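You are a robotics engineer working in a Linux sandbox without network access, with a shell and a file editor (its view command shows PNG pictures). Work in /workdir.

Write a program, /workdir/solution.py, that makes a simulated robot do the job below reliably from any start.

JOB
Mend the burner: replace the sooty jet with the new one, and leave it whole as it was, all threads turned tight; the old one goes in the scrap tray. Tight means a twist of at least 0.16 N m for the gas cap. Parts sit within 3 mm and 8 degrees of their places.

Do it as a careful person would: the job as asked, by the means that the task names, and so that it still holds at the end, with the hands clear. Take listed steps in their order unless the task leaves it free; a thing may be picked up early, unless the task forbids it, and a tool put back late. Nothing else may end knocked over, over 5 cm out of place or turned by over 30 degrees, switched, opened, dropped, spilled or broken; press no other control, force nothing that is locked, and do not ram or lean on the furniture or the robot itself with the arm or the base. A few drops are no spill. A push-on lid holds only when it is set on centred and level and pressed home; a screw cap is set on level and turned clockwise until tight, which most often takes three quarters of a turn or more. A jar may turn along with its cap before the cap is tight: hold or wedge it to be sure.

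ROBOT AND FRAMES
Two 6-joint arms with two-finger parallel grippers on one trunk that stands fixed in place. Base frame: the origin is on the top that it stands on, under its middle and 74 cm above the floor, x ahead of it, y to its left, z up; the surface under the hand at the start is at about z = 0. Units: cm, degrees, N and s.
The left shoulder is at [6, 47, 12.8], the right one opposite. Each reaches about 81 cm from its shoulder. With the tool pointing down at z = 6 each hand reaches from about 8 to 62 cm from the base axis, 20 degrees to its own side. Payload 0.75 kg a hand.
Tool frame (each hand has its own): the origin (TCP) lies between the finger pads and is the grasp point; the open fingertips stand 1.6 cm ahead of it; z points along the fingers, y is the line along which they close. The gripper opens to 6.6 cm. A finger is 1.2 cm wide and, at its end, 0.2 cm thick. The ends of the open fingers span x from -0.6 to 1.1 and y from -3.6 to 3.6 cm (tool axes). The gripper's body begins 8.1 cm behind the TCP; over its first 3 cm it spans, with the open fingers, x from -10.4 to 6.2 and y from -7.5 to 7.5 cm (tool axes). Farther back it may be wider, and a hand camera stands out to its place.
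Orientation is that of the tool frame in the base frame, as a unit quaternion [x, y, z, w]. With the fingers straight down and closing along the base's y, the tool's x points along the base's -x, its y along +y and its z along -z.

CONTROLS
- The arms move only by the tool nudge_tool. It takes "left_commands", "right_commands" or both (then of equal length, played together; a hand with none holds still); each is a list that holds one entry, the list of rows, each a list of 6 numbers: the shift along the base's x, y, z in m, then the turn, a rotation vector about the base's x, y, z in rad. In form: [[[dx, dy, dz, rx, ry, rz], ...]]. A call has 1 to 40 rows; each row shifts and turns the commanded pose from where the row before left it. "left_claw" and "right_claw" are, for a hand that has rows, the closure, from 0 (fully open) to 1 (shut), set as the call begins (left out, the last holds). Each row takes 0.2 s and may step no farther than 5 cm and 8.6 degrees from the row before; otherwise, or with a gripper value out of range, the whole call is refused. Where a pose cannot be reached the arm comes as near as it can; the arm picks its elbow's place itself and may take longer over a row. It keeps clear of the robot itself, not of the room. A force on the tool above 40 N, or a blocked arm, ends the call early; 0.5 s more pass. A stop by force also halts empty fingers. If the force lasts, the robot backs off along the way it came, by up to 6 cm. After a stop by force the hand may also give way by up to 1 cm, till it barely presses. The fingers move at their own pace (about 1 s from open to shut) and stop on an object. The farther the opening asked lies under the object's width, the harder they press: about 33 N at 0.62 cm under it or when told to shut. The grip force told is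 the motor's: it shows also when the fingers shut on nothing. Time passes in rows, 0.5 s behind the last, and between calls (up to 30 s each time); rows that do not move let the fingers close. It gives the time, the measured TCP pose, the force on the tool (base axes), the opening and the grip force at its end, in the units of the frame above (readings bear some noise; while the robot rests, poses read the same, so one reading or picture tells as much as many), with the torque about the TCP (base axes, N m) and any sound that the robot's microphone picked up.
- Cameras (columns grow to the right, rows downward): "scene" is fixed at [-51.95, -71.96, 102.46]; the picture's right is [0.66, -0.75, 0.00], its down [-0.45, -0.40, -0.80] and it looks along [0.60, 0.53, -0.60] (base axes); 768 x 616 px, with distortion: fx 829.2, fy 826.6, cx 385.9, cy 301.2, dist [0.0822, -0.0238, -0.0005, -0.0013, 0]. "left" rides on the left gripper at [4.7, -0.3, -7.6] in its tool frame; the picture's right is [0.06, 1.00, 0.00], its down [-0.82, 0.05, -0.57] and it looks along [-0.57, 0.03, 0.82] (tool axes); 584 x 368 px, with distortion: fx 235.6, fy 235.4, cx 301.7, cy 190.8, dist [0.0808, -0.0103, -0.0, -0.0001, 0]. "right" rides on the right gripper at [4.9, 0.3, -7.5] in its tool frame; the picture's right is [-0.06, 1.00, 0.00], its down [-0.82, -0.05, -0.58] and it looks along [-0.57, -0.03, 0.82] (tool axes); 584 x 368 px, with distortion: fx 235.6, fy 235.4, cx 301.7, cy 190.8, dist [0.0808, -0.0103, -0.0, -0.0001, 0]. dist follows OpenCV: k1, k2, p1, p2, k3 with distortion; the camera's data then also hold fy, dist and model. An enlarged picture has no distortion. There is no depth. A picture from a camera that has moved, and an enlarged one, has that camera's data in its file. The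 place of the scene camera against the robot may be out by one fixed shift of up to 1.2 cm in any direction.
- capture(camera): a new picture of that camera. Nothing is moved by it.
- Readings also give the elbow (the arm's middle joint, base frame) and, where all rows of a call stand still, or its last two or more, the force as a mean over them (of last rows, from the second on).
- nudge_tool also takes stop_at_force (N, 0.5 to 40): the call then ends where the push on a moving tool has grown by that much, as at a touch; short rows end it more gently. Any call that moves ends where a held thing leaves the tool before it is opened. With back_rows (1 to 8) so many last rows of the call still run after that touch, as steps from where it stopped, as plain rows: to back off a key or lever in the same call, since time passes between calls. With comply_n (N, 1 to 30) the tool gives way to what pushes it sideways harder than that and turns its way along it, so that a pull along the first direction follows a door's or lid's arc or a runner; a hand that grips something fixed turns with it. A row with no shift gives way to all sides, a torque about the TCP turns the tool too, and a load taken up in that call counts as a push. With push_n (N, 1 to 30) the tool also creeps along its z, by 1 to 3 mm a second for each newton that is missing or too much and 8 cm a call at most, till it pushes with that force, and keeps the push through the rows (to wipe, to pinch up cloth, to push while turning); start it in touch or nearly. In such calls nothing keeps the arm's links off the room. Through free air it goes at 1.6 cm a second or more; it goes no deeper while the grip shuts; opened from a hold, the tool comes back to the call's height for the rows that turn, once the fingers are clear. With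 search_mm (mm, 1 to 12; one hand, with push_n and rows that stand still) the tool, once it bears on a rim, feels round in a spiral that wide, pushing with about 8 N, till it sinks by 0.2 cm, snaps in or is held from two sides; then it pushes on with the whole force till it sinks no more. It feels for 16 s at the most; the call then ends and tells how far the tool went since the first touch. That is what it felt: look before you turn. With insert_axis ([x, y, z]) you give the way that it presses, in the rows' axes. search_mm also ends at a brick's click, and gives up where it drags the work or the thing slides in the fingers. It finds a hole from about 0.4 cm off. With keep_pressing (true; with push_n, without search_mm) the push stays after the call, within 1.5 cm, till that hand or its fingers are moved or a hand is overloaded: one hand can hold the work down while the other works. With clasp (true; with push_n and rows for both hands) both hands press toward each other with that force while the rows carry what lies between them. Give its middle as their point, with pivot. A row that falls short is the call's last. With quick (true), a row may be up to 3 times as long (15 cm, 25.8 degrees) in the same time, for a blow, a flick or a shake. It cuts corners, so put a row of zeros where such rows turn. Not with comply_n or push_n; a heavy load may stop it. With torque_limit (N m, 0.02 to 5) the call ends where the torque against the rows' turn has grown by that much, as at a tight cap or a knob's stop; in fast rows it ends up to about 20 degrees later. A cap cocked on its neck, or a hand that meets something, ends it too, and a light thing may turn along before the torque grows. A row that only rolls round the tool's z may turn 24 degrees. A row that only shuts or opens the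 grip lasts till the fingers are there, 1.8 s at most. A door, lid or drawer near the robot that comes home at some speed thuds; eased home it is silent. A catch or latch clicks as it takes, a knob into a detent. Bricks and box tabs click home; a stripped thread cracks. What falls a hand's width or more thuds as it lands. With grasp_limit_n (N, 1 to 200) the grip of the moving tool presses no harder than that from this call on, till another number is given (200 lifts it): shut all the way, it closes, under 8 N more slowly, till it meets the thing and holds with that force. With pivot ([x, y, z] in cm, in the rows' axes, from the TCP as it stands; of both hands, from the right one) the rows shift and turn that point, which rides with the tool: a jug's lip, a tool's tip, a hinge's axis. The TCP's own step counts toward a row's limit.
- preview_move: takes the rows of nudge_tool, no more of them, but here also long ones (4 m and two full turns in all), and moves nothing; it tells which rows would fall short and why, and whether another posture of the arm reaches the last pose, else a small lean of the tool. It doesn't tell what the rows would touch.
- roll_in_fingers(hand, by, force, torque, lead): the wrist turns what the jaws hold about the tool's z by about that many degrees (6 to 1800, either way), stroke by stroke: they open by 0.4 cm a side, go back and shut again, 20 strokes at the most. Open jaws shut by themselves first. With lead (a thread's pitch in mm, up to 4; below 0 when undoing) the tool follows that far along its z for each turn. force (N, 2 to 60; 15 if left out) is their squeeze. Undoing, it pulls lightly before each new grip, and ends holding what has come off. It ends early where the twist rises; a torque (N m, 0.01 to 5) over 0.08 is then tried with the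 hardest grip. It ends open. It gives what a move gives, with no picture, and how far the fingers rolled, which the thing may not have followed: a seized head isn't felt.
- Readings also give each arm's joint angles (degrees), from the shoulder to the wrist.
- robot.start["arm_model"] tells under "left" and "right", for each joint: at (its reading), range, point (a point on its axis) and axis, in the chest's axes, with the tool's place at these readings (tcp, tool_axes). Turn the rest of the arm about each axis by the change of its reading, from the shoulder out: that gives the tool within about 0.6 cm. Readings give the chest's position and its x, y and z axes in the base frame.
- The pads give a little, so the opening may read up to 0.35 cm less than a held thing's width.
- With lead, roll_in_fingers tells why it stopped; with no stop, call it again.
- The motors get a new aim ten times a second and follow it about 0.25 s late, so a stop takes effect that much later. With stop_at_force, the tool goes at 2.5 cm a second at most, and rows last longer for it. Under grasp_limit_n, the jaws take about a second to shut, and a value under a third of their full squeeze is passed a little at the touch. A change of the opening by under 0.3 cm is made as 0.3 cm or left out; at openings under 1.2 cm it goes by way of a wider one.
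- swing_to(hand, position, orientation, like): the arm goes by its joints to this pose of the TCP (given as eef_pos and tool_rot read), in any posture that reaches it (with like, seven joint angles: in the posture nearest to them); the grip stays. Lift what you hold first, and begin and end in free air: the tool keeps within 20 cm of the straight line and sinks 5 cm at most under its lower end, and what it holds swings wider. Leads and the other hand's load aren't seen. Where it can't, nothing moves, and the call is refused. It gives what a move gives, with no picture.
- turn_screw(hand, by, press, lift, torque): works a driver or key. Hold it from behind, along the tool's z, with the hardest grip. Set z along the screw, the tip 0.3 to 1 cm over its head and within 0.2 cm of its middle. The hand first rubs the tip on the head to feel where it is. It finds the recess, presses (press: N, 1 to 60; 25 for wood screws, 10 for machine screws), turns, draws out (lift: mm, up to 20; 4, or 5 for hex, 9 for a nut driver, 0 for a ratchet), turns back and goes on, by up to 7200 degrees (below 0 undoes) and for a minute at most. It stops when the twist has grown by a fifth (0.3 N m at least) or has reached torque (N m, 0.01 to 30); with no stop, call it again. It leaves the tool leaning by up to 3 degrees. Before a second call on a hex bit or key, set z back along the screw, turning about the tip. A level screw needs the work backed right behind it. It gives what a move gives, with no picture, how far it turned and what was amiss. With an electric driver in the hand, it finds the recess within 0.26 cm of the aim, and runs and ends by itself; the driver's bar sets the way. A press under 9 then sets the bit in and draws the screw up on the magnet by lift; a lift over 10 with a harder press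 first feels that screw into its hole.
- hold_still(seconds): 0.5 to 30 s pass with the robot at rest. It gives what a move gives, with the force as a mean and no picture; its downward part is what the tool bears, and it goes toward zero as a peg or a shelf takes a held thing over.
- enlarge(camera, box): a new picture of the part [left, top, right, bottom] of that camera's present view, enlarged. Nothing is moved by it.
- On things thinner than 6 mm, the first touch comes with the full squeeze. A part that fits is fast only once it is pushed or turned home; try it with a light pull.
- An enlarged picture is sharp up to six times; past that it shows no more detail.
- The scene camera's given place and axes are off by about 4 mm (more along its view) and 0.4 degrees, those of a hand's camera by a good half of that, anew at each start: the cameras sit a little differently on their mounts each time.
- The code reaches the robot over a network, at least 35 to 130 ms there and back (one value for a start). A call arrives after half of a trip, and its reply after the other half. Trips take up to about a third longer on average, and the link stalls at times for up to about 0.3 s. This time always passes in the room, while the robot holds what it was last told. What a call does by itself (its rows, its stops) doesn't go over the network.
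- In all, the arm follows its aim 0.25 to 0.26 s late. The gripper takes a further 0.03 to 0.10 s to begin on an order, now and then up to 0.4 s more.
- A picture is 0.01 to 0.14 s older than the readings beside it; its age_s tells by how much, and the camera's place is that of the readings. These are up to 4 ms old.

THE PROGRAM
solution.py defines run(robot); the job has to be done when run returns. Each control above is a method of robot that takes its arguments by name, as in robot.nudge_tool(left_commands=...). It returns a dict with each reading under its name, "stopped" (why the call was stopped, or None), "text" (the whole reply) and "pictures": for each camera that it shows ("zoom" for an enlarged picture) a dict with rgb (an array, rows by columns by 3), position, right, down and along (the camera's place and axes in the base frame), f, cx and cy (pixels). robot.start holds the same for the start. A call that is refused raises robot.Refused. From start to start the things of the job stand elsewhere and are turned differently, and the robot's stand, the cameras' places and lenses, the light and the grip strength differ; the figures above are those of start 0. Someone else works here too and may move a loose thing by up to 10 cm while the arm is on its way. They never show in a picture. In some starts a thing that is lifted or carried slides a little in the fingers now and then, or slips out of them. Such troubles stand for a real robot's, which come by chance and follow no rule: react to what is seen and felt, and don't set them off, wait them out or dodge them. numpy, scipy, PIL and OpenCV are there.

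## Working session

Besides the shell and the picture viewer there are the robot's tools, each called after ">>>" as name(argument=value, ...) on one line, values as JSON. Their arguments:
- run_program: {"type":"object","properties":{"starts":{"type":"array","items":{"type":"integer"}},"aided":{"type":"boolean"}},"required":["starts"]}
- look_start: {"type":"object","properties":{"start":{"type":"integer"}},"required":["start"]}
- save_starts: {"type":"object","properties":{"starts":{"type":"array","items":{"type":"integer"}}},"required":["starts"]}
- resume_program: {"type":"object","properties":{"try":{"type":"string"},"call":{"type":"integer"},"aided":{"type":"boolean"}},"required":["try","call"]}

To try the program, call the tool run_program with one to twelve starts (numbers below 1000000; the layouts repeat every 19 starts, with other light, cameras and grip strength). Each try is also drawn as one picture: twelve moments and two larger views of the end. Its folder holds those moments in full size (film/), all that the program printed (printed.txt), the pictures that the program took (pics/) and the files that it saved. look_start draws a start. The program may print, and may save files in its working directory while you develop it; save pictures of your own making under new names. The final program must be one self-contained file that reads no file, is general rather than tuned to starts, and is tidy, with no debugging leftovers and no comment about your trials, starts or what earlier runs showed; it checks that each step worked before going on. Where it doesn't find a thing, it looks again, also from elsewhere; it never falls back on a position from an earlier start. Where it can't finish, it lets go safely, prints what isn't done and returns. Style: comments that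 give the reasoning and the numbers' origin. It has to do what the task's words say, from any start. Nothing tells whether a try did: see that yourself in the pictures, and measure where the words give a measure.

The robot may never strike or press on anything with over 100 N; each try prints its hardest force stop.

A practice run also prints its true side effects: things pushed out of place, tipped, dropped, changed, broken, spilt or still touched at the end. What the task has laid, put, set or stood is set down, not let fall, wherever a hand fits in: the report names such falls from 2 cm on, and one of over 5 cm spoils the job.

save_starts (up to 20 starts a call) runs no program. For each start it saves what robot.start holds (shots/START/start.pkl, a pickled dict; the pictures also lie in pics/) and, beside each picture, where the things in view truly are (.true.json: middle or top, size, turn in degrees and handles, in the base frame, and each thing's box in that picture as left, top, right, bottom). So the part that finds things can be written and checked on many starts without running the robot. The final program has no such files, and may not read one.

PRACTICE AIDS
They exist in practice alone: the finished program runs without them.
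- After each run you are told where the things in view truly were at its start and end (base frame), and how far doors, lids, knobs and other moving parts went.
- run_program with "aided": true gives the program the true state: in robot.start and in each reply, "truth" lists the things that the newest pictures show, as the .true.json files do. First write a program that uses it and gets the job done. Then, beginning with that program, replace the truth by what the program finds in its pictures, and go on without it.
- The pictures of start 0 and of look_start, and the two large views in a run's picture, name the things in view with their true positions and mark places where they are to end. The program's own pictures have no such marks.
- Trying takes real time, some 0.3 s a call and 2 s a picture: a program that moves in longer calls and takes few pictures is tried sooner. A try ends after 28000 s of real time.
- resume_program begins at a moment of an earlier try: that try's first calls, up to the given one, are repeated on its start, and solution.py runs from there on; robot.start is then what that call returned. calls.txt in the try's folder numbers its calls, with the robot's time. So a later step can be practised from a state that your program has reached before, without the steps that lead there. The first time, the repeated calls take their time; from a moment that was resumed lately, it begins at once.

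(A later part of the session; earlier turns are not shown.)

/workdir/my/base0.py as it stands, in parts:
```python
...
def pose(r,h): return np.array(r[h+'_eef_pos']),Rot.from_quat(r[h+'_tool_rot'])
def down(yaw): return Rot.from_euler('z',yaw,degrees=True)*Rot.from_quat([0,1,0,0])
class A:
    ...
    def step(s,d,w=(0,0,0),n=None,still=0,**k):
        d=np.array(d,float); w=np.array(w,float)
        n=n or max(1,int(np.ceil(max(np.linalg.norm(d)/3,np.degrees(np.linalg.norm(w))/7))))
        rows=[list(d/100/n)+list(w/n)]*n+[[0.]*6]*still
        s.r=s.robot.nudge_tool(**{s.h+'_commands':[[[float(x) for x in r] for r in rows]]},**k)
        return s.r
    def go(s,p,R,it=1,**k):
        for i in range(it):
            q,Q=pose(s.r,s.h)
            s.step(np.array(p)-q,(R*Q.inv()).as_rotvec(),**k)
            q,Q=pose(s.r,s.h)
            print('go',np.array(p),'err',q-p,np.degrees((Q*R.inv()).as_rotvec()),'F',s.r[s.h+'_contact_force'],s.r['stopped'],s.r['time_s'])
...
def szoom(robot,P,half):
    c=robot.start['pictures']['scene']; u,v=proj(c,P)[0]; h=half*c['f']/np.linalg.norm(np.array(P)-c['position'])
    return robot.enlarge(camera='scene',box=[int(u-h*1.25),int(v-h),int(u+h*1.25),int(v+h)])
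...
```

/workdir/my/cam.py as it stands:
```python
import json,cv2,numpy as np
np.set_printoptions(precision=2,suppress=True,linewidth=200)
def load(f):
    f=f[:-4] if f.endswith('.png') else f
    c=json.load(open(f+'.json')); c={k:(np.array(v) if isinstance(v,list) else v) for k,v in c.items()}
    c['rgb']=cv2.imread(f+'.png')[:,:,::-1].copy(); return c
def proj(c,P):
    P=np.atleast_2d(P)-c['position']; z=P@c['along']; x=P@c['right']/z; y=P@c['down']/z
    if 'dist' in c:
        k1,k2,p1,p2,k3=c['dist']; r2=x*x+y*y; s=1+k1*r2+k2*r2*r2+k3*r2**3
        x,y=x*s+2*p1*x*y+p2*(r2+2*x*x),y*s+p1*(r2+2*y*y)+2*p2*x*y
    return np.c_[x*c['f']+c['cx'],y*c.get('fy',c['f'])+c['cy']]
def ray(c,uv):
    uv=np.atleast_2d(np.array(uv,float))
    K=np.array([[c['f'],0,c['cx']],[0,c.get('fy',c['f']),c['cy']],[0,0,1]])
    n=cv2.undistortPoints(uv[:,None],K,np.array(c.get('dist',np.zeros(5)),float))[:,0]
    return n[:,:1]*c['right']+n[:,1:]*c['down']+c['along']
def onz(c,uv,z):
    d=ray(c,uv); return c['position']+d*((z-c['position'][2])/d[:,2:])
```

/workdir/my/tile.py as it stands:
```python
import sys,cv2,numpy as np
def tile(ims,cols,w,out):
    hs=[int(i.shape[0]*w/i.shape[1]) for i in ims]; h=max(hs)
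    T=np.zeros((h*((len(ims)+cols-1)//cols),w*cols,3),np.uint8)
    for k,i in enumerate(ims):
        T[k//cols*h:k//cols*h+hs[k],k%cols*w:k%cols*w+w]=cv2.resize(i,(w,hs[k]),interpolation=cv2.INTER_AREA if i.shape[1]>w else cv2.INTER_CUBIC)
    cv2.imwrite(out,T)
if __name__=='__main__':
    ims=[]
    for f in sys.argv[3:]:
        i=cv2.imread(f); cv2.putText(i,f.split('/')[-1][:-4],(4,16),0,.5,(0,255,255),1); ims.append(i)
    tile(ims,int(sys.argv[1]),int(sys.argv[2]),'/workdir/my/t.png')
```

>>> run_program(starts=[12], aided=true)

```text
start 12: the program ran to its end; ended at 143 s after 82 calls; force stops 0; side effects: none; picture: runs/007_start12/film.png
truly, at the start (base frame, cm): new jet middle [9.3, -15.1, 0.6], turned 160.0 degrees; gas cap middle [22.0, -13.0, 15.8], turned -90.0 degrees; scrap tray top [22.0, 23.0, 0.4], turned -90.0 degrees; leaflet middle [52.6, -16.8, 13.3], turned -91.0 degrees; scrap tray middle [22.0, 23.0, 1.4], turned -90.0 degrees
truly, at the end (base frame, cm): new jet middle [9.3, -15.1, 0.6], turned 160.0 degrees; gas cap middle [22.0, -13.0, 16.4], turned -24.0 degrees; scrap tray top [22.0, 23.0, 0.4], turned -90.0 degrees; leaflet middle [52.6, -16.8, 13.3], turned -91.0 degrees; scrap tray middle [22.0, 23.0, 1.4], turned -90.0 degrees
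 [3.2, 3.2, 6.1], 'yaw': 15.0, 'tilt': 2, 'foot_top_z': [13.5, 19.8]}]
grip 0.3 115.2 4.59 0.0 [2.7, 8.4, 5.6]
roll -320 119.0 [ 21.86 -12.76  15.22] [66.9, 3.7, 0.0, 100.3, -3.5, 74.0, 156.9] [2.8, 5.6, 1.5] [0.02, 0.04, -0.03] 4.59 None
grip 1 120.3 2.83 33.0 [1.2, 3.1, -1.0]
roll 80 122.9 [ 21.92 -12.69  15.23] [66.9, 3.6, 0.0, 100.3, -3.4, 73.7, 77.6] [-0.2, 0.5, 0.2] [-0.18, 0.02, -0.02] 2.82 None
roll 80 125.5 [ 21.84 -12.57  15.29] [66.9, 3.7, 0.0, 100.1, -3.1, 73.7, -2.7] [-1.9, -2.3, -1.5] [0.53, -0.27, 0.04] 2.82 None
roll 80 128.1 [ 21.72 -12.61  15.32] [67.1, 3.7, 0.0, 100.0, -3.3, 74.1, -82.1] [-2.3, -2.7, 0.9] [0.56, -0.05, -0.03] 2.82 None
roll 80 130.8 [ 21.71 -12.72  15.32] [67.2, 3.7, 0.0, 100.0, -3.7, 74.3, -162.2] [1.1, 3.8, 0.9] [0.04, 0.08, -0.05] 2.82 None
pull 0.14999999999999858 [-1.8, -2.1, -11.8]
[{'name': 'gas cap', 'centre': [21.9, -13.0, 16.6], 'size': [3.2, 3.2, 6.1], 'yaw': -26.0, 'tilt': 2, 'foot_top_z': [13.4, 19.7]}]
grip 0.3 133.6 4.62 0.0 [1.1, 4.1, 1.1]
roll -320 137.4 [ 21.89 -12.77  15.27] [66.9, 3.7, 0.0, 100.2, -3.5, 74.1, 156.6] [2.2, 5.5, 1.9] [-0.13, 0.0, 0.04] 4.62 None
[0.3, -1.8, -10.1] None
roll -230 141.0 [ 21.61 -12.88  19.29] [67.2, 2.8, 0.0, 93.4, -3.3, 83.1, 175.1] [-1.0, 0.1, -9.5] [0.37, -0.25, 0.04] 4.62 None
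[{'name': 'new jet', 'centre': [9.3, -15.1, 0.6], 'size': [1.6, 1.8, 5.0], 'yaw': 160.0, 'tilt': 81, 'foot_top_z': [-0.5, 1.8]}, {'name': 'gas cap', 'centre': [22.0, -13.0, 16.4], 'size': [3.2, 3.2, 6.1], 'yaw': -24.0, 'tilt': 0, 'foot_top_z': [13.3, 19.4]}, {'name': 'scrap tray', 'top': [22.0, 23.0, 0.4], 'size': [12.4, 9.4], 'yaw': -90.0}, {'name': 'leaflet', 'centre': [52.6, -16.8, 13.3], 'size': [42.0, 19.3, 26.5], 'yaw': -91.0, 'tilt': 0, 'foot_top_z': [0.0, 26.5]}, {'name': 'scrap tray', 'centre': [22.0, 23.0, 1.4], 'size': [13.0, 10.0, 2.8], 'yaw': -90.0, 'tilt': 0, 'foot_top_z': [0.0, 2.8]}]
[{'name': 'new jet', 'centre': [9.3, -15.1, 0.6], 'size': [1.6, 1.8, 5.0], 'yaw': 160.0, 'tilt': 81, 'foot_top_z': [-0.5, 1.8]}, {'name': 'gas cap', 'centre': [22.0, -13.0, 16.4], 'size': [3.2, 3.2, 6.1], 'yaw': -24.0, 'tilt': 0, 'foot_top_z': [13.3, 19.4]}, {'name': 'scrap tray', 'top': [22.0, 23.0, 0.4], 'size': [12.4, 9.4], 'yaw': -90.0}, {'name': 'leaflet', 'centre': [52.6, -16.8, 13.3], 'size': [42.0, 19.3, 26.5], 'yaw': -91.0, 'tilt': 0, 'foot_top_z': [0.0, 26.5]}, {'name': 'scrap tray', 'centre': [22.0, 23.0, 1.4], 'size': [13.0, 10.0, 2.8], 'yaw': -90.0, 'tilt': 0, 'foot_top_z': [0.0, 2.8]}]
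```

```bash
cd /workdir; d=$(ls -d runs/* | tail -1); grep -v -e elbow -e allow -e tool_rot -e time_s $d/printed.txt | cut -c1-150; tail -1 $d/printed.txt; python3 my/tile.py 2 700 $(ls $d/pics/*.png | tail -4)
```

```text
go [ 21.31 -12.82  22.12] err [-0.19 -0.08  0.49] [ 0.69 -0.34 -0.09] F [2.7, 2.3, 7.1] None 1.8
go [ 21.31 -12.82  22.12] err [-0.13 -0.01 -0.  ] [ 0.11 -0.12 -0.11] F [-1.2, 0.5, 4.6] None 2.7
roll -90 4.3 [ 21.27 -12.94  21.82] [67.8, 1.2, 0.0, 90.6, -3.5, 86.1, 156.9] [-5.4, -9.9, -6.9] [0.35, -0.2, 0.04] 6.6 None
go [ 21.75 -12.68  16.14] err [-0.01  0.11  0.5 ] [ 0.34 -0.05 -0.39] F [0.1, 3.1, 7.4] None 5.3
go [ 21.75 -12.68  16.14] err [-0.06  0.03 -0.15] [ 0.1   0.03 -0.48] F [0.1, 2.9, 7.6] None 6.1
grip 1 7.8 3.16 32.6 [1.2, 2.9, 10.1]
roll 80 10.4 [ 21.81 -12.66  15.76] [66.9, 3.1, 0.0, 100.0, -3.2, 74.1, 78.5] [3.4, 7.2, 10.2] [-0.31, 0.2, -0.08] 3.06 None
roll 80 13.0 [ 21.82 -12.64  15.75] [66.8, 3.1, 0.0, 99.9, -3.0, 74.2, -1.6] [-3.9, -8.6, -0.4] [0.65, -0.12, 0.04] 3.06 None
roll 80 15.6 [ 21.82 -12.63  15.76] [67.1, 3.3, 0.0, 99.7, -3.6, 74.5, -80.9] [-1.1, -1.4, 1.7] [0.3, 0.09, -0.09] 3.06 None
roll 80 18.4 [ 21.81 -12.62  15.72] [67.1, 3.3, 0.0, 99.8, -3.6, 74.3, -161.3] [3.0, 6.8, 7.8] [-0.11, 0.36, -0.06] 3.06 None
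pull -0.08000000000000007 [-0.6, -4.7, -15.4]
[{'name': 'gas cap', 'centre': [22.0, -13.0, 15.9], 'size': [3.2, 3.2, 6.1], 'yaw': -145.0, 'tilt': 0, 'foot_top_z': [12.8, 19.0]}]
grip 0.3 21.7 4.65 0.1 [-0.2, 1.3, -0.1]
roll -320 25.5 [ 21.87 -12.74  15.62] [66.9, 3.3, 0.0, 99.9, -3.4, 74.3, 157.5] [1.1, 1.5, 2.1] [-0.03, -0.04, 0.04] 4.65 None
grip 1 26.7 3.13 33.0 [4.2, 8.5, 9.4]
roll 80 29.3 [ 21.9  -12.67  15.6 ] [66.9, 3.3, 0.0, 100.0, -3.4, 74.0, 78.6] [-0.4, 0.3, 0.5] [0.18, -0.05, -0.09] 3.13 None
roll 80 32.0 [ 21.85 -12.58  15.62] [66.7, 3.3, 0.0, 99.9, -2.9, 74.0, -1.8] [-1.5, -5.4, -1.0] [0.68, 0.08, -0.01] 3.13 None
roll 80 34.6 [ 21.77 -12.62  15.64] [67.0, 3.3, 0.0, 99.8, -3.3, 74.3, -81.4] [1.9, 5.7, 5.6] [0.53, -0.04, -0.05] 3.12 None
roll 80 37.3 [ 21.79 -12.67  15.61] [67.1, 3.3, 0.0, 99.9, -3.6, 74.3, -161.4] [3.0, 6.1, 6.4] [-0.17, 0.37, -0.1] 3.11 None
pull 0.03999999999999915 [-2.9, -6.3, -16.8]
[{'name': 'gas cap', 'centre': [22.0, -13.0, 16.0], 'size': [3.2, 3.2, 6.1], 'yaw': 178.0, 'tilt': 0, 'foot_top_z': [13.0, 19.1]}]
grip 0.3 41.0 4.62 0.1 [0.9, 1.7, 0.8]
roll -320 44.8 [ 21.9  -12.77  15.48] [66.9, 3.4, 0.0, 100.0, -3.6, 74.2, 157.6] [2.4, 5.7, 4.4] [-0.18, 0.13, -0.03] 4.62 None
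grip 1 45.8 3.13 33.0 [3.8, 7.1, 7.5]
roll 80 48.4 [ 21.91 -12.67  15.5 ] [66.8, 3.4, 0.0, 100.1, -3.3, 73.9, 78.0] [-1.0, -1.9, 0.6] [0.16, -0.08, -0.07] 3.12 None
roll 80 51.1 [ 21.85 -12.6   15.53] [66.8, 3.4, 0.0, 99.9, -3.0, 74.0, -1.9] [-0.3, -0.4, -1.0] [0.63, 0.06, -0.04] 3.12 None
roll 80 53.7 [ 21.79 -12.63  15.54] [67.1, 3.5, 0.0, 99.8, -3.5, 74.3, -81.3] [-1.6, -3.2, -0.3] [0.65, -0.16, -0.05] 3.12 None
roll 80 56.3 [ 21.76 -12.67  15.49] [67.2, 3.5, 0.0, 99.9, -3.6, 74.3, -161.3] [4.0, 8.6, 10.5] [-0.23, 0.34, -0.16] 3.12 None
pull 0.019999999999999574 [-1.2, -2.7, -14.3]
[{'name': 'gas cap', 'centre': [22.0, -13.0, 16.2], 'size': [3.2, 3.2, 6.1], 'yaw': 135.0, 'tilt': 0, 'foot_top_z': [13.1, 19.2]}]
grip 0.3 59.5 4.62 0.0 [1.6, 3.2, 3.6]
roll -320 63.4 [ 21.91 -12.72  15.46] [66.9, 3.5, 0.0, 100.0, -3.4, 74.1, 157.2] [3.4, 8.0, 5.3] [-0.38, 0.24, -0.04] 4.62 None
grip 1 64.6 3.06 33.3 [0.3, 3.5, 0.7]
roll 80 67.2 [ 21.86 -12.67  15.45] [66.9, 3.5, 0.0, 100.0, -3.2, 74.0, 78.2] [-1.3, -3.8, -0.2] [0.61, -0.23, -0.02] 3.04 None
roll 80 69.8 [ 21.84 -12.64  15.46] [66.7, 3.5, 0.0, 100.0, -2.9, 74.0, -2.1] [-2.3, -3.6, -0.2] [0.61, -0.05, 0.01] 3.06 None
roll 80 72.5 [ 21.8  -12.62  15.49] [67.1, 3.5, 0.0, 99.9, -3.5, 74.2, -81.7] [-2.1, -5.1, -0.7] [0.73, -0.12, -0.06] 3.06 None
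roll 80 75.1 [ 21.81 -12.64  15.5 ] [67.1, 3.5, 0.0, 99.9, -3.6, 74.2, -161.5] [2.6, 6.4, 4.8] [-0.04, 0.34, -0.12] 3.04 None
pull 0.08000000000000007 [-2.0, -4.6, -19.4]
[{'name': 'gas cap', 'centre': [22.0, -13.0, 16.3], 'size': [3.2, 3.2, 6.1], 'yaw': 95.0, 'tilt': 0, 'foot_top_z': [13.2, 19.4]}]
grip 0.3 78.7 4.64 0.0 [0.6, 1.8, -0.9]
roll -320 82.5 [ 21.94 -12.74  15.44] [66.9, 3.6, 0.0, 100.0, -3.6, 74.2, 156.9] [1.8, 5.0, 2.3] [-0.03, 0.05, 0.02] 4.64 None
grip 1 83.8 3.04 32.8 [1.6, 4.2, 4.2]
roll 80 86.4 [ 21.94 -12.67  15.36] [66.8, 3.6, 0.0, 100.1, -3.3, 73.8, 78.0] [3.6, 7.4, 1.7] [-0.18, 0.09, -0.05] 2.96 None
roll 80 89.0 [ 21.87 -12.57  15.33] [66.7, 3.6, 0.0, 100.0, -3.0, 73.8, -2.3] [-1.0, -0.7, 0.0] [0.63, 0.03, -0.03] 2.95 None
roll 80 91.7 [ 21.75 -12.59  15.39] [67.1, 3.7, 0.0, 99.9, -3.3, 74.1, -81.9] [-2.4, -0.7, 0.0] [0.42, -0.01, -0.02] 2.94 None
roll 80 94.3 [ 21.74 -12.64  15.4 ] [67.2, 3.7, 0.0, 100.0, -3.7, 74.2, -161.8] [2.4, 7.7, 3.5] [0.05, 0.16, -0.01] 2.92 None
pull 0.09999999999999964 [-2.2, -4.9, -10.8]
[{'name': 'gas cap', 'centre': [21.8, -13.1, 16.6], 'size': [3.2, 3.2, 6.1], 'yaw': 55.0, 'tilt': 4, 'foot_top_z': [13.3, 19.8]}]
grip 0.3 97.1 4.63 0.0 [1.8, 5.8, 2.5]
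roll -320 100.9 [ 21.86 -12.79  15.23] [66.9, 3.6, 0.0, 100.3, -3.6, 74.0, 157.0] [2.3, 2.3, -0.3] [0.23, 0.04, -0.05] 4.63 None
grip 1 101.9 2.91 32.5 [2.3, 7.0, 2.4]
roll 80 104.5 [ 21.91 -12.67  15.24] [66.9, 3.6, 0.0, 100.3, -3.4, 73.7, 77.8] [3.4, 6.2, -0.3] [-0.33, 0.05, 0.0] 2.9 None
roll 80 107.2 [ 21.82 -12.59  15.35] [66.9, 3.6, 0.0, 100.0, -3.1, 73.9, -2.4] [-2.0, -4.5, -0.6] [0.55, -0.29, 0.02] 2.9 None
roll 80 109.8 [ 21.76 -12.69  15.38] [67.1, 3.7, 0.0, 99.9, -3.5, 74.4, -82.1] [1.5, 6.2, 1.9] [0.13, -0.01, -0.04] 2.89 None
roll 80 112.4 [ 21.76 -12.73  15.36] [67.2, 3.7, 0.0, 100.0, -3.7, 74.4, -161.9] [1.1, 5.3, 3.1] [-0.33, 0.22, -0.05] 2.89 None
pull 0.2699999999999996 [-2.9, -7.1, -10.5]
[{'name': 'gas cap', 'centre': [21.9, -13.0, 16.7], 'size': [3.2, 3.2, 6.1], 'yaw': 15.0, 'tilt': 2, 'foot_top_z': [13.5, 19.8]}]
grip 0.3 115.2 4.59 0.0 [2.7, 8.4, 5.6]
roll -320 119.0 [ 21.86 -12.76  15.22] [66.9, 3.7, 0.0, 100.3, -3.5, 74.0, 156.9] [2.8, 5.6, 1.5] [0.02, 0.04, -0.03] 4.59 None
grip 1 120.3 2.83 33.0 [1.2, 3.1, -1.0]
roll 80 122.9 [ 21.92 -12.69  15.23] [66.9, 3.6, 0.0, 100.3, -3.4, 73.7, 77.6] [-0.2, 0.5, 0.2] [-0.18, 0.02, -0.02] 2.82 None
roll 80 125.5 [ 21.84 -12.57  15.29] [66.9, 3.7, 0.0, 100.1, -3.1, 73.7, -2.7] [-1.9, -2.3, -1.5] [0.53, -0.27, 0.04] 2.82 None
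roll 80 128.1 [ 21.72 -12.61  15.32] [67.1, 3.7, 0.0, 100.0, -3.3, 74.1, -82.1] [-2.3, -2.7, 0.9] [0.56, -0.05, -0.03] 2.82 None
roll 80 130.8 [ 21.71 -12.72  15.32] [67.2, 3.7, 0.0, 100.0, -3.7, 74.3, -162.2] [1.1, 3.8, 0.9] [0.04, 0.08, -0.05] 2.82 None
pull 0.14999999999999858 [-1.8, -2.1, -11.8]
[{'name': 'gas cap', 'centre': [21.9, -13.0, 16.6], 'size': [3.2, 3.2, 6.1], 'yaw': -26.0, 'tilt': 2, 'foot_top_z': [13.4, 19.7]}]
grip 0.3 133.6 4.62 0.0 [1.1, 4.1, 1.1]
roll -320 137.4 [ 21.89 -12.77  15.27] [66.9, 3.7, 0.0, 100.2, -3.5, 74.1, 156.6] [2.2, 5.5, 1.9] [-0.13, 0.0, 0.04] 4.62 None
[0.3, -1.8, -10.1] None
roll -230 141.0 [ 21.61 -12.88  19.29] [67.2, 2.8, 0.0, 93.4, -3.3, 83.1, 175.1] [-1.0, 0.1, -9.5] [0.37, -0.25, 0.04] 4.62 None
[{'name': 'new jet', 'centre': [9.3, -15.1, 0.6], 'size': [1.6, 1.8, 5.0], 'yaw': 160.0, 'tilt': 81, 'foot_top_z': [-0.5, 1.8]}, {'name': 'gas cap', '
[{'name': 'new jet', 'centre': [9.3, -15.1, 0.6], 'size': [1.6, 1.8, 5.0], 'yaw': 160.0, 'tilt': 81, 'foot_top_z': [-0.5, 1.8]}, {'name': 'gas cap', '
[{'name': 'new jet', 'centre': [9.3, -15.1, 0.6], 'size': [1.6, 1.8, 5.0], 'yaw': 160.0, 'tilt': 81, 'foot_top_z': [-0.5, 1.8]}, {'name': 'gas cap', 'centre': [22.0, -13.0, 16.4], 'size': [3.2, 3.2, 6.1], 'yaw': -24.0, 'tilt': 0, 'foot_top_z': [13.3, 19.4]}, {'name': 'scrap tray', 'top': [22.0, 23.0, 0.4], 'size': [12.4, 9.4], 'yaw': -90.0}, {'name': 'leaflet', 'centre': [52.6, -16.8, 13.3], 'size': [42.0, 19.3, 26.5], 'yaw': -91.0, 'tilt': 0, 'foot_top_z': [0.0, 26.5]}, {'name': 'scrap tray', 'centre': [22.0, 23.0, 1.4], 'size': [13.0, 10.0, 2.8], 'yaw': -90.0, 'tilt': 0, 'foot_top_z': [0.0, 2.8]}]
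```

View /workdir/my/t.png

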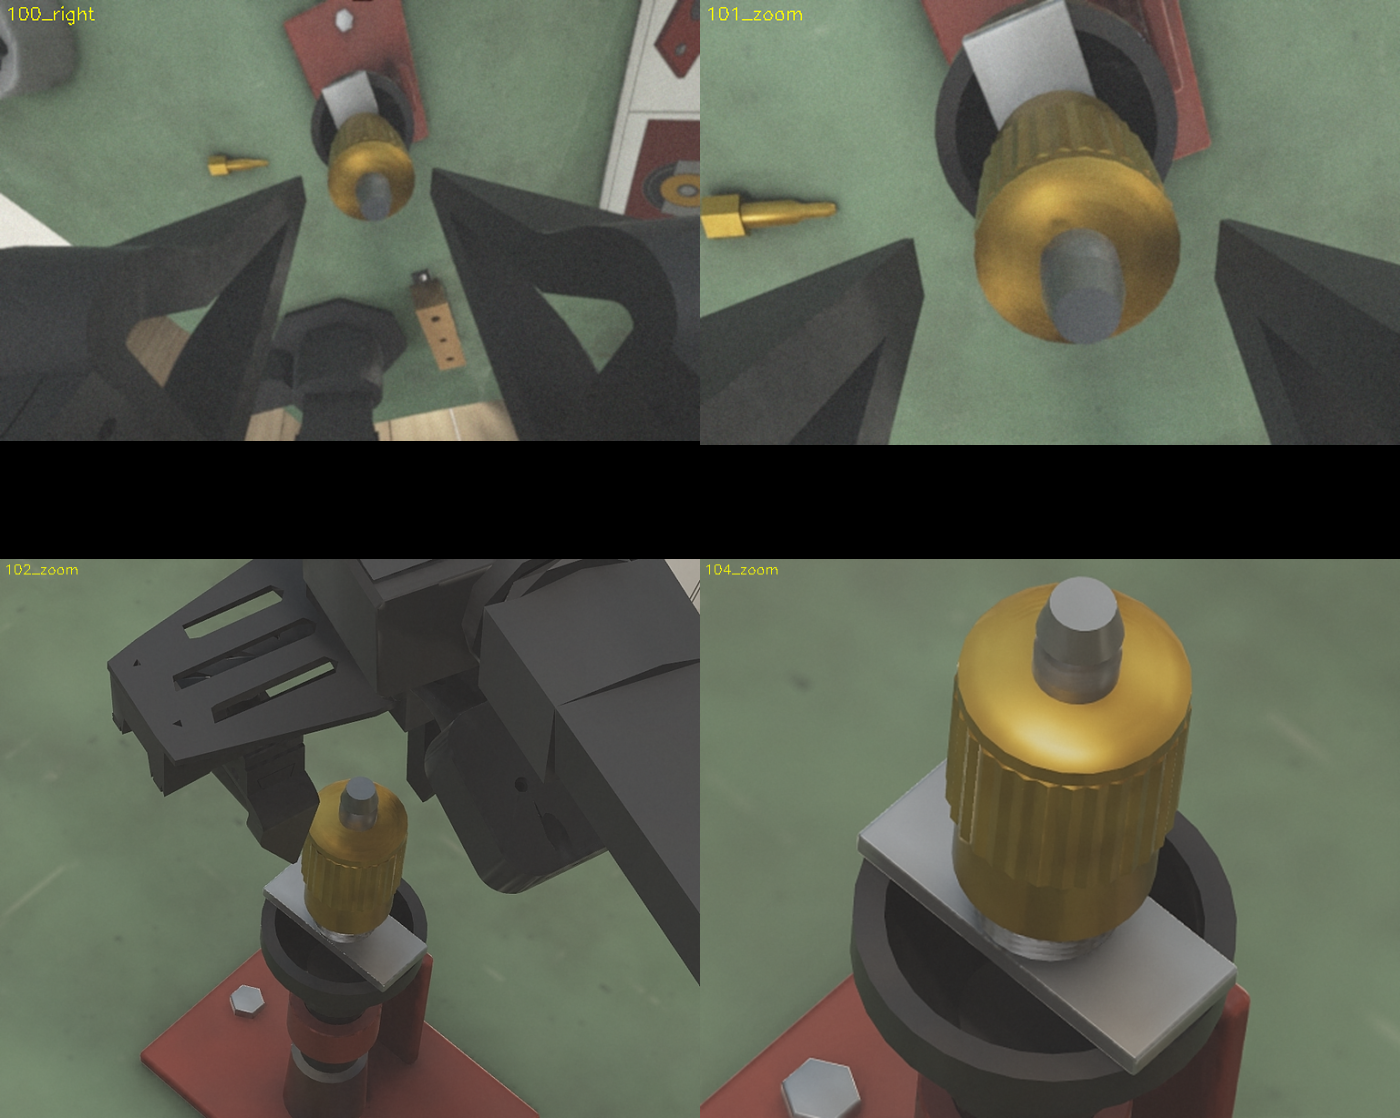

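```bash
cd /workdir
cat my/base0.py > solution.py; cat >> solution.py <<'E'
import sys,io
def run(robot):
    a=A(robot,'right')
    log=open('log.txt','w'); sys.stdout=log
    T=Rot.from_rotvec(np.radians([1.38,-4.24,0])); o=np.array([21.8,-12.66,16.14])
    at=lambda z:o+T.apply([0,0,z-16])
    up=T.apply([0,0,1])
    robot.start['pictures']=robot.capture(camera='scene')['pictures']
    def tr(r): print([(t['name'],t['centre'],t['size'],t['tilt']) for t in r['truth'] if 'tilt' in t and t['name'] not in('leaflet','scrap tray','new jet')])
    def st(n): print(n,pose(a.r,'right')[0],a.r['right_contact_force'],a.r['right_opening'],a.r['stopped'])
    a.step(up*6,n=12); st('lift')
    a.step([0,0,0],-up*np.radians(230),n=30)
    robot.capture(camera='right'); robot.enlarge(camera='right',box=[200,60,400,220])
    tr(szoom(robot,[22,-13,17],7))
    a.go([33,-30,20],T*down(0))
    tr(szoom(robot,[22,-13,14.5],4))
    a.go([33,-30,4.5],T*down(0),it=2)
    robot.capture(camera='right')
    for i in range(5):
        a.step([0,0,-.5]); st('down')
    a.step([0,0,0],right_claw=0); a.step([0,0,20])
    a.go(at(24),T*down(0),it=2)
    robot.capture(camera='right'); tr(robot.enlarge(camera='right',box=[240,50,360,130]))
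    a.go(at(17.5),T*down(0),it=2)
    robot.capture(camera='right'); tr(robot.enlarge(camera='right',box=[220,60,380,200]))
    log.close()
E
```

```text
(no output)
```

>>> resume_program(try="007_start12", call=51, aided=true)

```text
start 12: the program ran to its end; ended at 124 s after 26 calls; force stops 0; side effects: none; picture: runs/008_start12/film.png
truly, at the start (base frame, cm): new jet middle [9.3, -15.1, 0.6], turned 160.0 degrees; gas cap middle [22.0, -13.0, 15.8], turned -90.0 degrees; scrap tray top [22.0, 23.0, 0.4], turned -90.0 degrees; leaflet middle [52.6, -16.8, 13.3], turned -91.0 degrees; scrap tray middle [22.0, 23.0, 1.4], turned -90.0 degrees
truly, at the end (base frame, cm): new jet middle [9.3, -15.1, 0.6], turned 160.0 degrees; gas filter middle [22.0, -13.0, 15.7], turned -91.0 degrees; sooty jet middle [22.0, -13.1, 12.8], turned -91.0 degrees; scrap tray top [22.0, 23.0, 0.4], turned -90.0 degrees; leaflet middle [52.6, -16.8, 13.3], turned -91.0 degrees; scrap tray middle [22.0, 23.0, 1.4], turned -90.0 degrees
```

```bash
cd /workdir; d=$(ls -d runs/* | tail -1); ls $d; cat $d/log.txt $d/*/log.txt; python3 my/tile.py 3 640 $(ls $d/pics/*.png | tail -9)
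```

```text
calls.txt
film
film.png
log.txt
pics
printed.txt
solution.py
lift [ 21.4  -12.81  20.73] [0.7, -0.2, -11.4] 2.92 None
[('gas filter', [22.0, -13.0, 15.7], [1.6, 1.6, 2.2], 0), ('gas cap', [21.4, -13.0, 22.2], [3.2, 3.2, 6.1], 2), ('sooty jet', [22.0, -13.1, 12.8], [1.6, 1.8, 5.0], 0)]
go [ 33 -30  20] err [-0.03  0.07  0.47] [ 0.94  0.69 -0.76] F [13.0, 8.6, 5.2] None 107.3
[('gas filter', [22.0, -13.0, 15.7], [1.6, 1.6, 2.2], 0), ('gas cap', [33.0, -30.2, 21.5], [3.2, 3.2, 6.1], 3), ('sooty jet', [22.0, -13.1, 12.8], [1.6, 1.8, 5.0], 0)]
go [ 33.  -30.    4.5] err [-0.05 -0.47  1.26] [ 1.37 -1.38  0.03] F [2.8, 0.7, 5.4] None 109.2
go [ 33.  -30.    4.5] err [-0.42 -0.25 -0.49] [-0.58  0.34  0.1 ] F [-8.5, -7.3, 1.3] None 110.1
down [ 32.71 -30.09   3.59] [-5.9, -4.3, 2.9] 2.92 None
down [ 32.92 -29.99   3.24] [-1.5, -0.1, 4.1] 2.92 None
down [ 33.1  -29.85   2.76] [1.0, 0.6, 6.5] 2.92 None
down [ 33.11 -29.83   2.23] [2.3, 1.5, 5.8] 2.92 None
down [ 33.17 -29.76   2.02] [2.2, 1.9, 14.6] 2.92 None
go [ 21.21 -12.85  24.12] err [ 0.26 -0.22  0.86] [ 0.8  -1.26  0.01] F [-4.7, -14.1, -10.1] None 121.0
go [ 21.21 -12.85  24.12] err [-0.08  0.16  0.42] [ 0.45 -0.57  0.01] F [-0.9, -6.0, -0.6] None 121.8
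[('gas filter', [22.0, -13.0, 15.7], [1.6, 1.6, 2.2], 0), ('gas cap', [33.2, -29.9, 3.1], [3.2, 3.2, 6.1], 0), ('sooty jet', [22.0, -13.1, 12.8], [1.6, 1.8, 5.0], 0)]
go [ 21.69 -12.7   17.64] err [-0.3   0.05  0.34] [-0.36 -0.    0.22] F [-0.3, 3.3, 7.9] None 123.3
go [ 21.69 -12.7   17.64] err [ 0.03  0.07 -0.11] [0.11 0.11 0.01] F [0.2, 2.3, 8.4] None 124.2
[('gas filter', [22.0, -13.0, 15.7], [1.6, 1.6, 2.2], 0), ('gas cap', [33.2, -29.9, 3.1], [3.2, 3.2, 6.1], 0), ('sooty jet', [22.0, -13.1, 12.8], [1.6, 1.8, 5.0], 0)]cat: 'runs/008_start12/*/log.txt': No such file or directory
```

View /workdir/my/t.png

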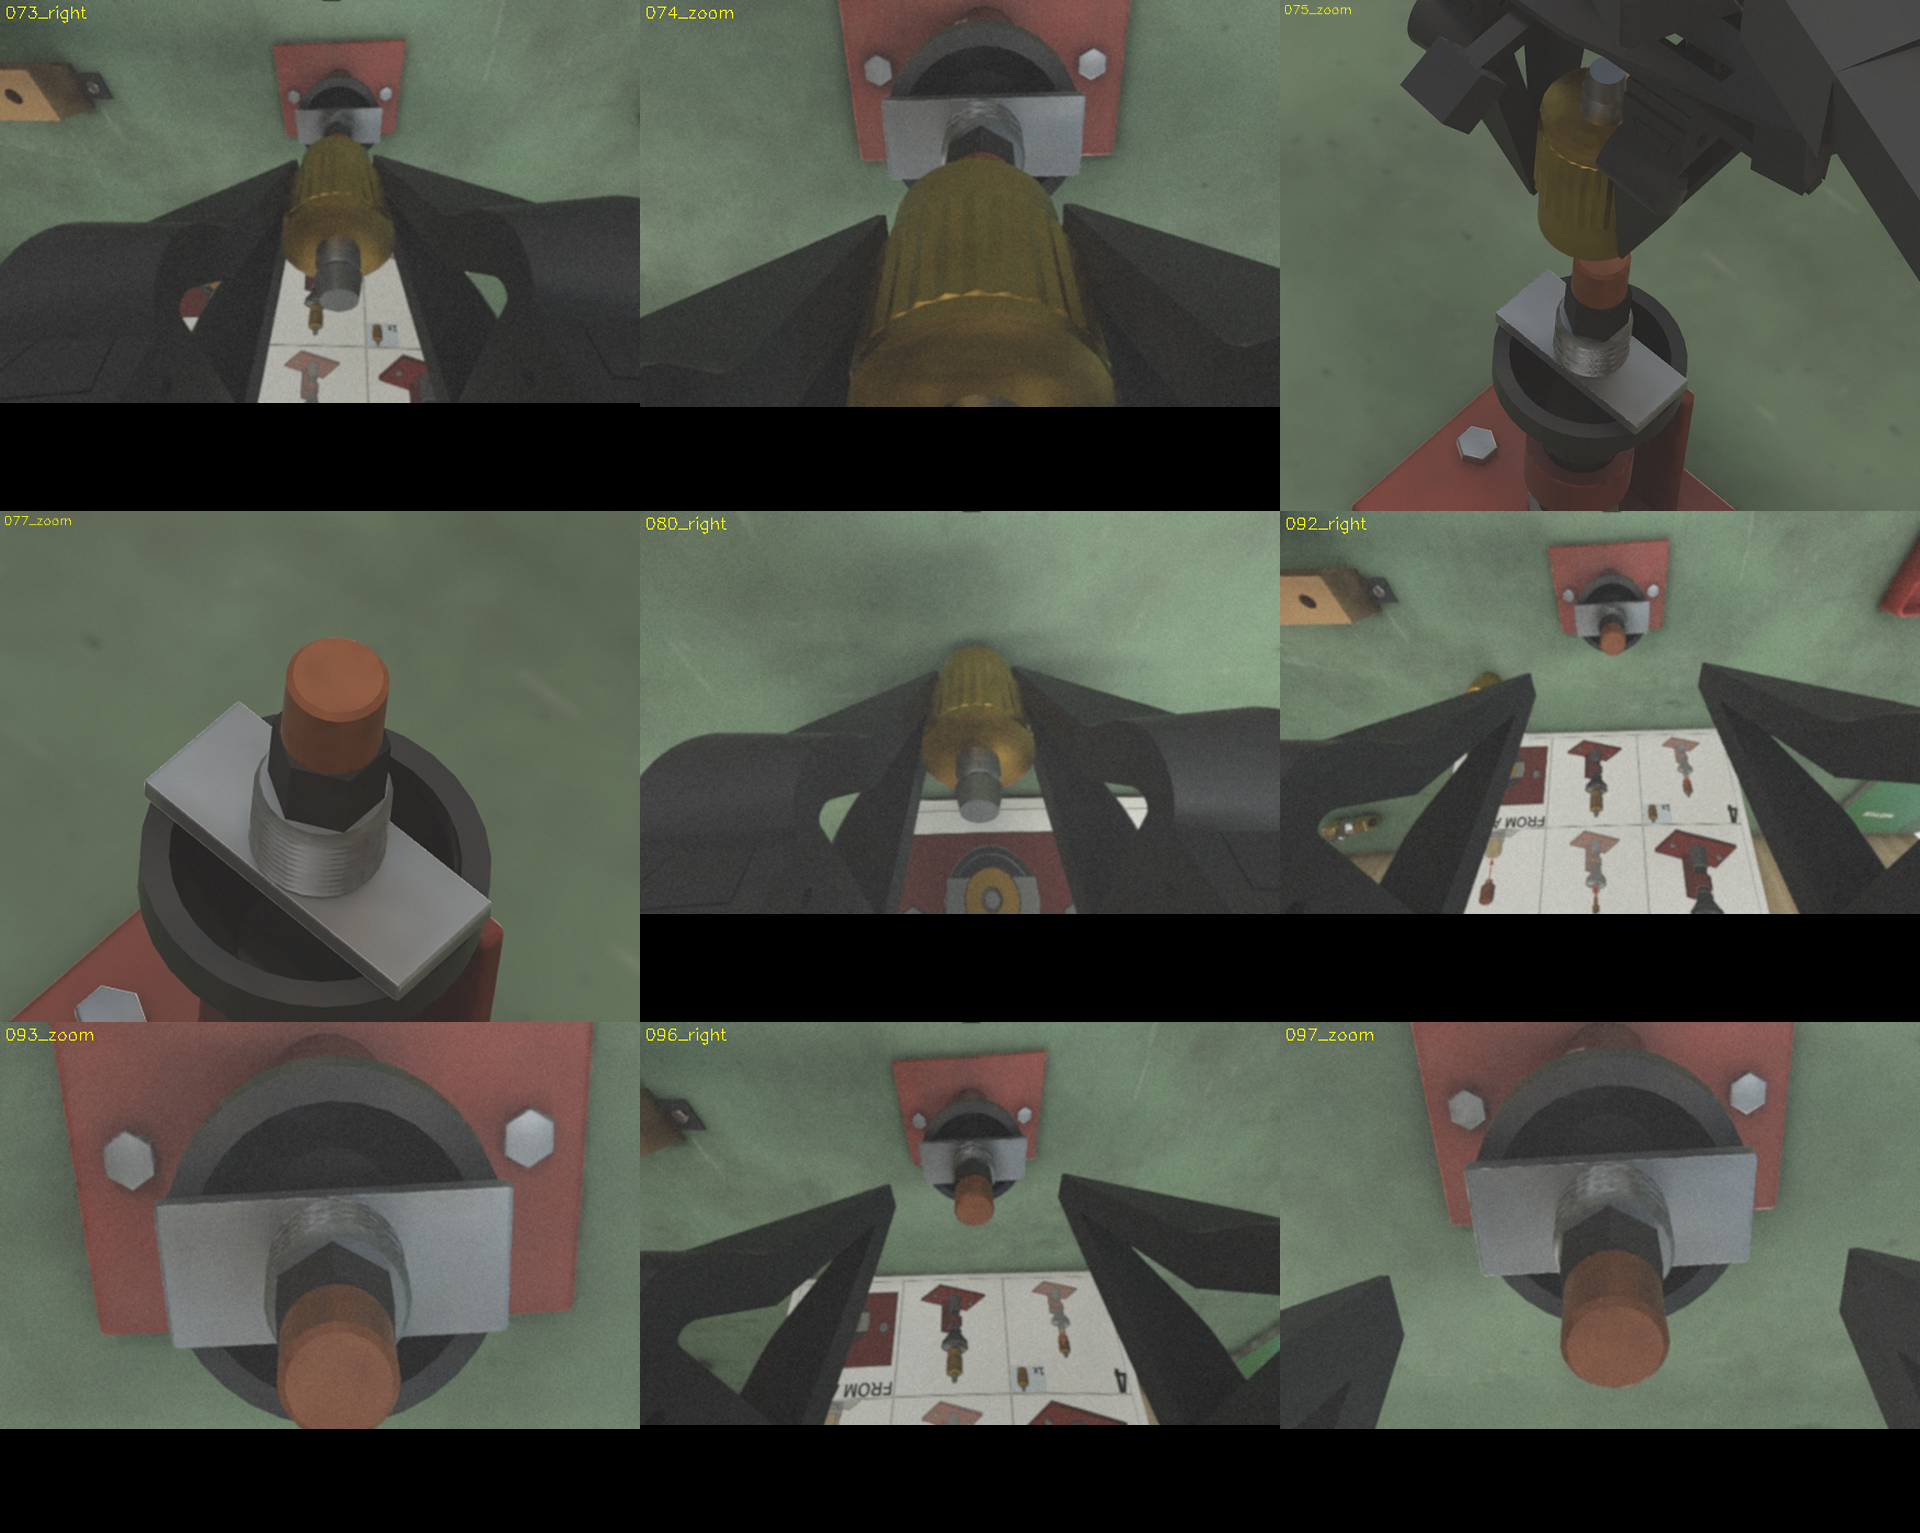

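```bash
cd /workdir; tail -2 runs/008_start12/calls.txt
cat my/base0.py > solution.py; cat >> solution.py <<'E'
import sys,io
def run(robot):
    a=A(robot,'right')
    log=open('log.txt','w'); sys.stdout=log
    T=Rot.from_rotvec(np.radians([1.38,-4.24,0])); o=np.array([21.8,-12.66,16.14])
    at=lambda z:o+T.apply([0,0,z-16])
    up=T.apply([0,0,1])
    robot.start['pictures']=robot.capture(camera='scene')['pictures']
    a.step([0,0,0])
    def tr(r): print([(t['name'],t['centre'],t['tilt']) for t in r['truth'] if 'tilt' in t and t['name'] not in('leaflet','scrap tray','new jet','gas cap')])
    def st(n): print(n,pose(a.r,'right')[0],a.r['right_contact_force'],a.r['right_opening'],a.r['stopped'],[l for l in a.r['text'].split('\n') if 'sound' in l or 'hear' in l])
    a.step(-up*.3); st('d')
    a.step([0,0,0],right_claw=1,grasp_limit_n=15); st('grip')
    tr(szoom(robot,[22,-13,15.5],4))
    for i in range(4):
        a.step(up*.5); st('lift')
    a.step(up*1.5)
    robot.capture(camera='right'); robot.enlarge(camera='right',box=[220,60,380,200])
    tr(szoom(robot,[22,-13,17],4))
    a.go([26,-22,25],Rot.from_euler('y',45,degrees=True)*down(0))
    tr(szoom(robot,pose(a.r,'right')[0],3))
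    a.go([12,-24,12],down(0)); a.go([12,-24,3.0],down(0),it=2)
    a.step([0,0,0],right_claw=.5); a.step([0,0,5]); 
    robot.capture(camera='right'); robot.enlarge(camera='right',box=[220,40,380,180])
    a.step([0,0,15]); tr(szoom(robot,[12,-24,1],2.5)); tr(szoom(robot,[22,-13,14],3))
    a.go(at(20),T*down(0),it=1)
    robot.enlarge(camera='right',box=[220,50,380,170])
    a.go(at(15.9),T*down(0),it=2)
    a.step([0,0,0],right_claw=1,grasp_limit_n=25); st('grip')
    for i in range(4):
        a.step(up*.5); st('lift')
    a.step(up*3,n=6); st('lift')
    robot.capture(camera='right'); robot.enlarge(camera='right',box=[220,50,380,170])
    tr(szoom(robot,[22,-13,16],5))
    a.go([22,-42,16],down(0))
    robot.capture(camera='right')
    tr(szoom(robot,[22,-13,14],3))
    log.close()
E
```

```text
76 124.3 s capture
77 124.4 s enlarge
```

>>> resume_program(try="008_start12", call=77, aided=true)

```text
start 12: the program ran to its end; ended at 159 s after 41 calls; force stops 0; side effects: jet old is still touched; picture: runs/009_start12/film.png
truly, at the start (base frame, cm): new jet middle [9.3, -15.1, 0.6], turned 160.0 degrees; gas cap middle [22.0, -13.0, 15.8], turned -90.0 degrees; scrap tray top [22.0, 23.0, 0.4], turned -90.0 degrees; leaflet middle [52.6, -16.8, 13.3], turned -91.0 degrees; scrap tray middle [22.0, 23.0, 1.4], turned -90.0 degrees
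truly, at the end (base frame, cm): new jet middle [9.3, -15.1, 0.6], turned 160.0 degrees; gas filter middle [11.9, -24.5, 1.1], turned -100.0 degrees; gas cap middle [33.2, -29.9, 3.1], turned -175.0 degrees; sooty jet middle [21.5, -41.6, 14.6], turned -90.0 degrees; scrap tray top [22.0, 23.0, 0.4], turned -90.0 degrees; leaflet middle [52.6, -16.8, 13.3], turned -91.0 degrees; scrap tray middle [22.0, 23.0, 1.4], turned -90.0 degrees
```

```bash
cd /workdir; d=$(ls -d runs/* | tail -1); grep -v ^go $d/log.txt; python3 my/tile.py 5 384 $(ls $d/pics/*.png | tail -15)
```

```text
d [ 21.81 -12.63  17.18] [0.3, 3.0, 7.3] 6.6 None []
grip [ 21.84 -12.69  16.97] [0.1, -0.7, 5.9] 1.46 None []
[('gas filter', [22.0, -13.0, 15.7], 0), ('sooty jet', [22.0, -13.0, 12.8], 0)]
lift [ 21.8  -12.75  16.99] [-2.3, -6.8, -6.5] 1.46 None []
lift [ 21.77 -12.81  17.29] [-3.5, -8.6, -8.1] 1.46 None []
lift [ 21.73 -12.88  17.6 ] [-2.5, -8.4, -9.0] 1.46 None []
lift [ 21.74 -12.9   18.03] [-3.0, -6.7, -8.4] 1.46 None []
[('gas filter', [21.8, -13.2, 18.0], 1), ('sooty jet', [22.0, -13.0, 12.8], 0)]
[('gas filter', [25.0, -22.2, 25.5], 49), ('sooty jet', [22.0, -13.0, 12.8], 0)]
[('gas filter', [11.9, -24.5, 1.1], 0), ('sooty jet', [22.0, -13.0, 12.8], 0)]
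[('gas filter', [11.9, -24.5, 1.1], 0), ('sooty jet', [22.0, -13.0, 12.8], 0)]
grip [ 21.97 -12.65  15.8 ] [-1.4, -1.7, 3.9] 1.55 None []
lift [ 21.96 -12.68  15.85] [-2.9, -6.9, -7.0] 1.55 None []
lift [ 21.94 -12.7   16.02] [-2.4, -7.3, -8.6] 1.55 None []
lift [ 21.96 -12.68  16.44] [-1.4, -6.6, -9.2] 1.55 None []
lift [ 21.95 -12.68  16.73] [0.1, -3.4, -10.6] 1.55 None []
lift [ 21.73 -12.68  19.2 ] [1.3, -1.0, -10.1] 1.55 None []
[('gas filter', [11.9, -24.5, 1.1], 0), ('sooty jet', [21.7, -13.1, 16.2], 1)]
[('gas filter', [11.9, -24.5, 1.1], 0), ('sooty jet', [21.5, -41.6, 14.6], 5)]
```

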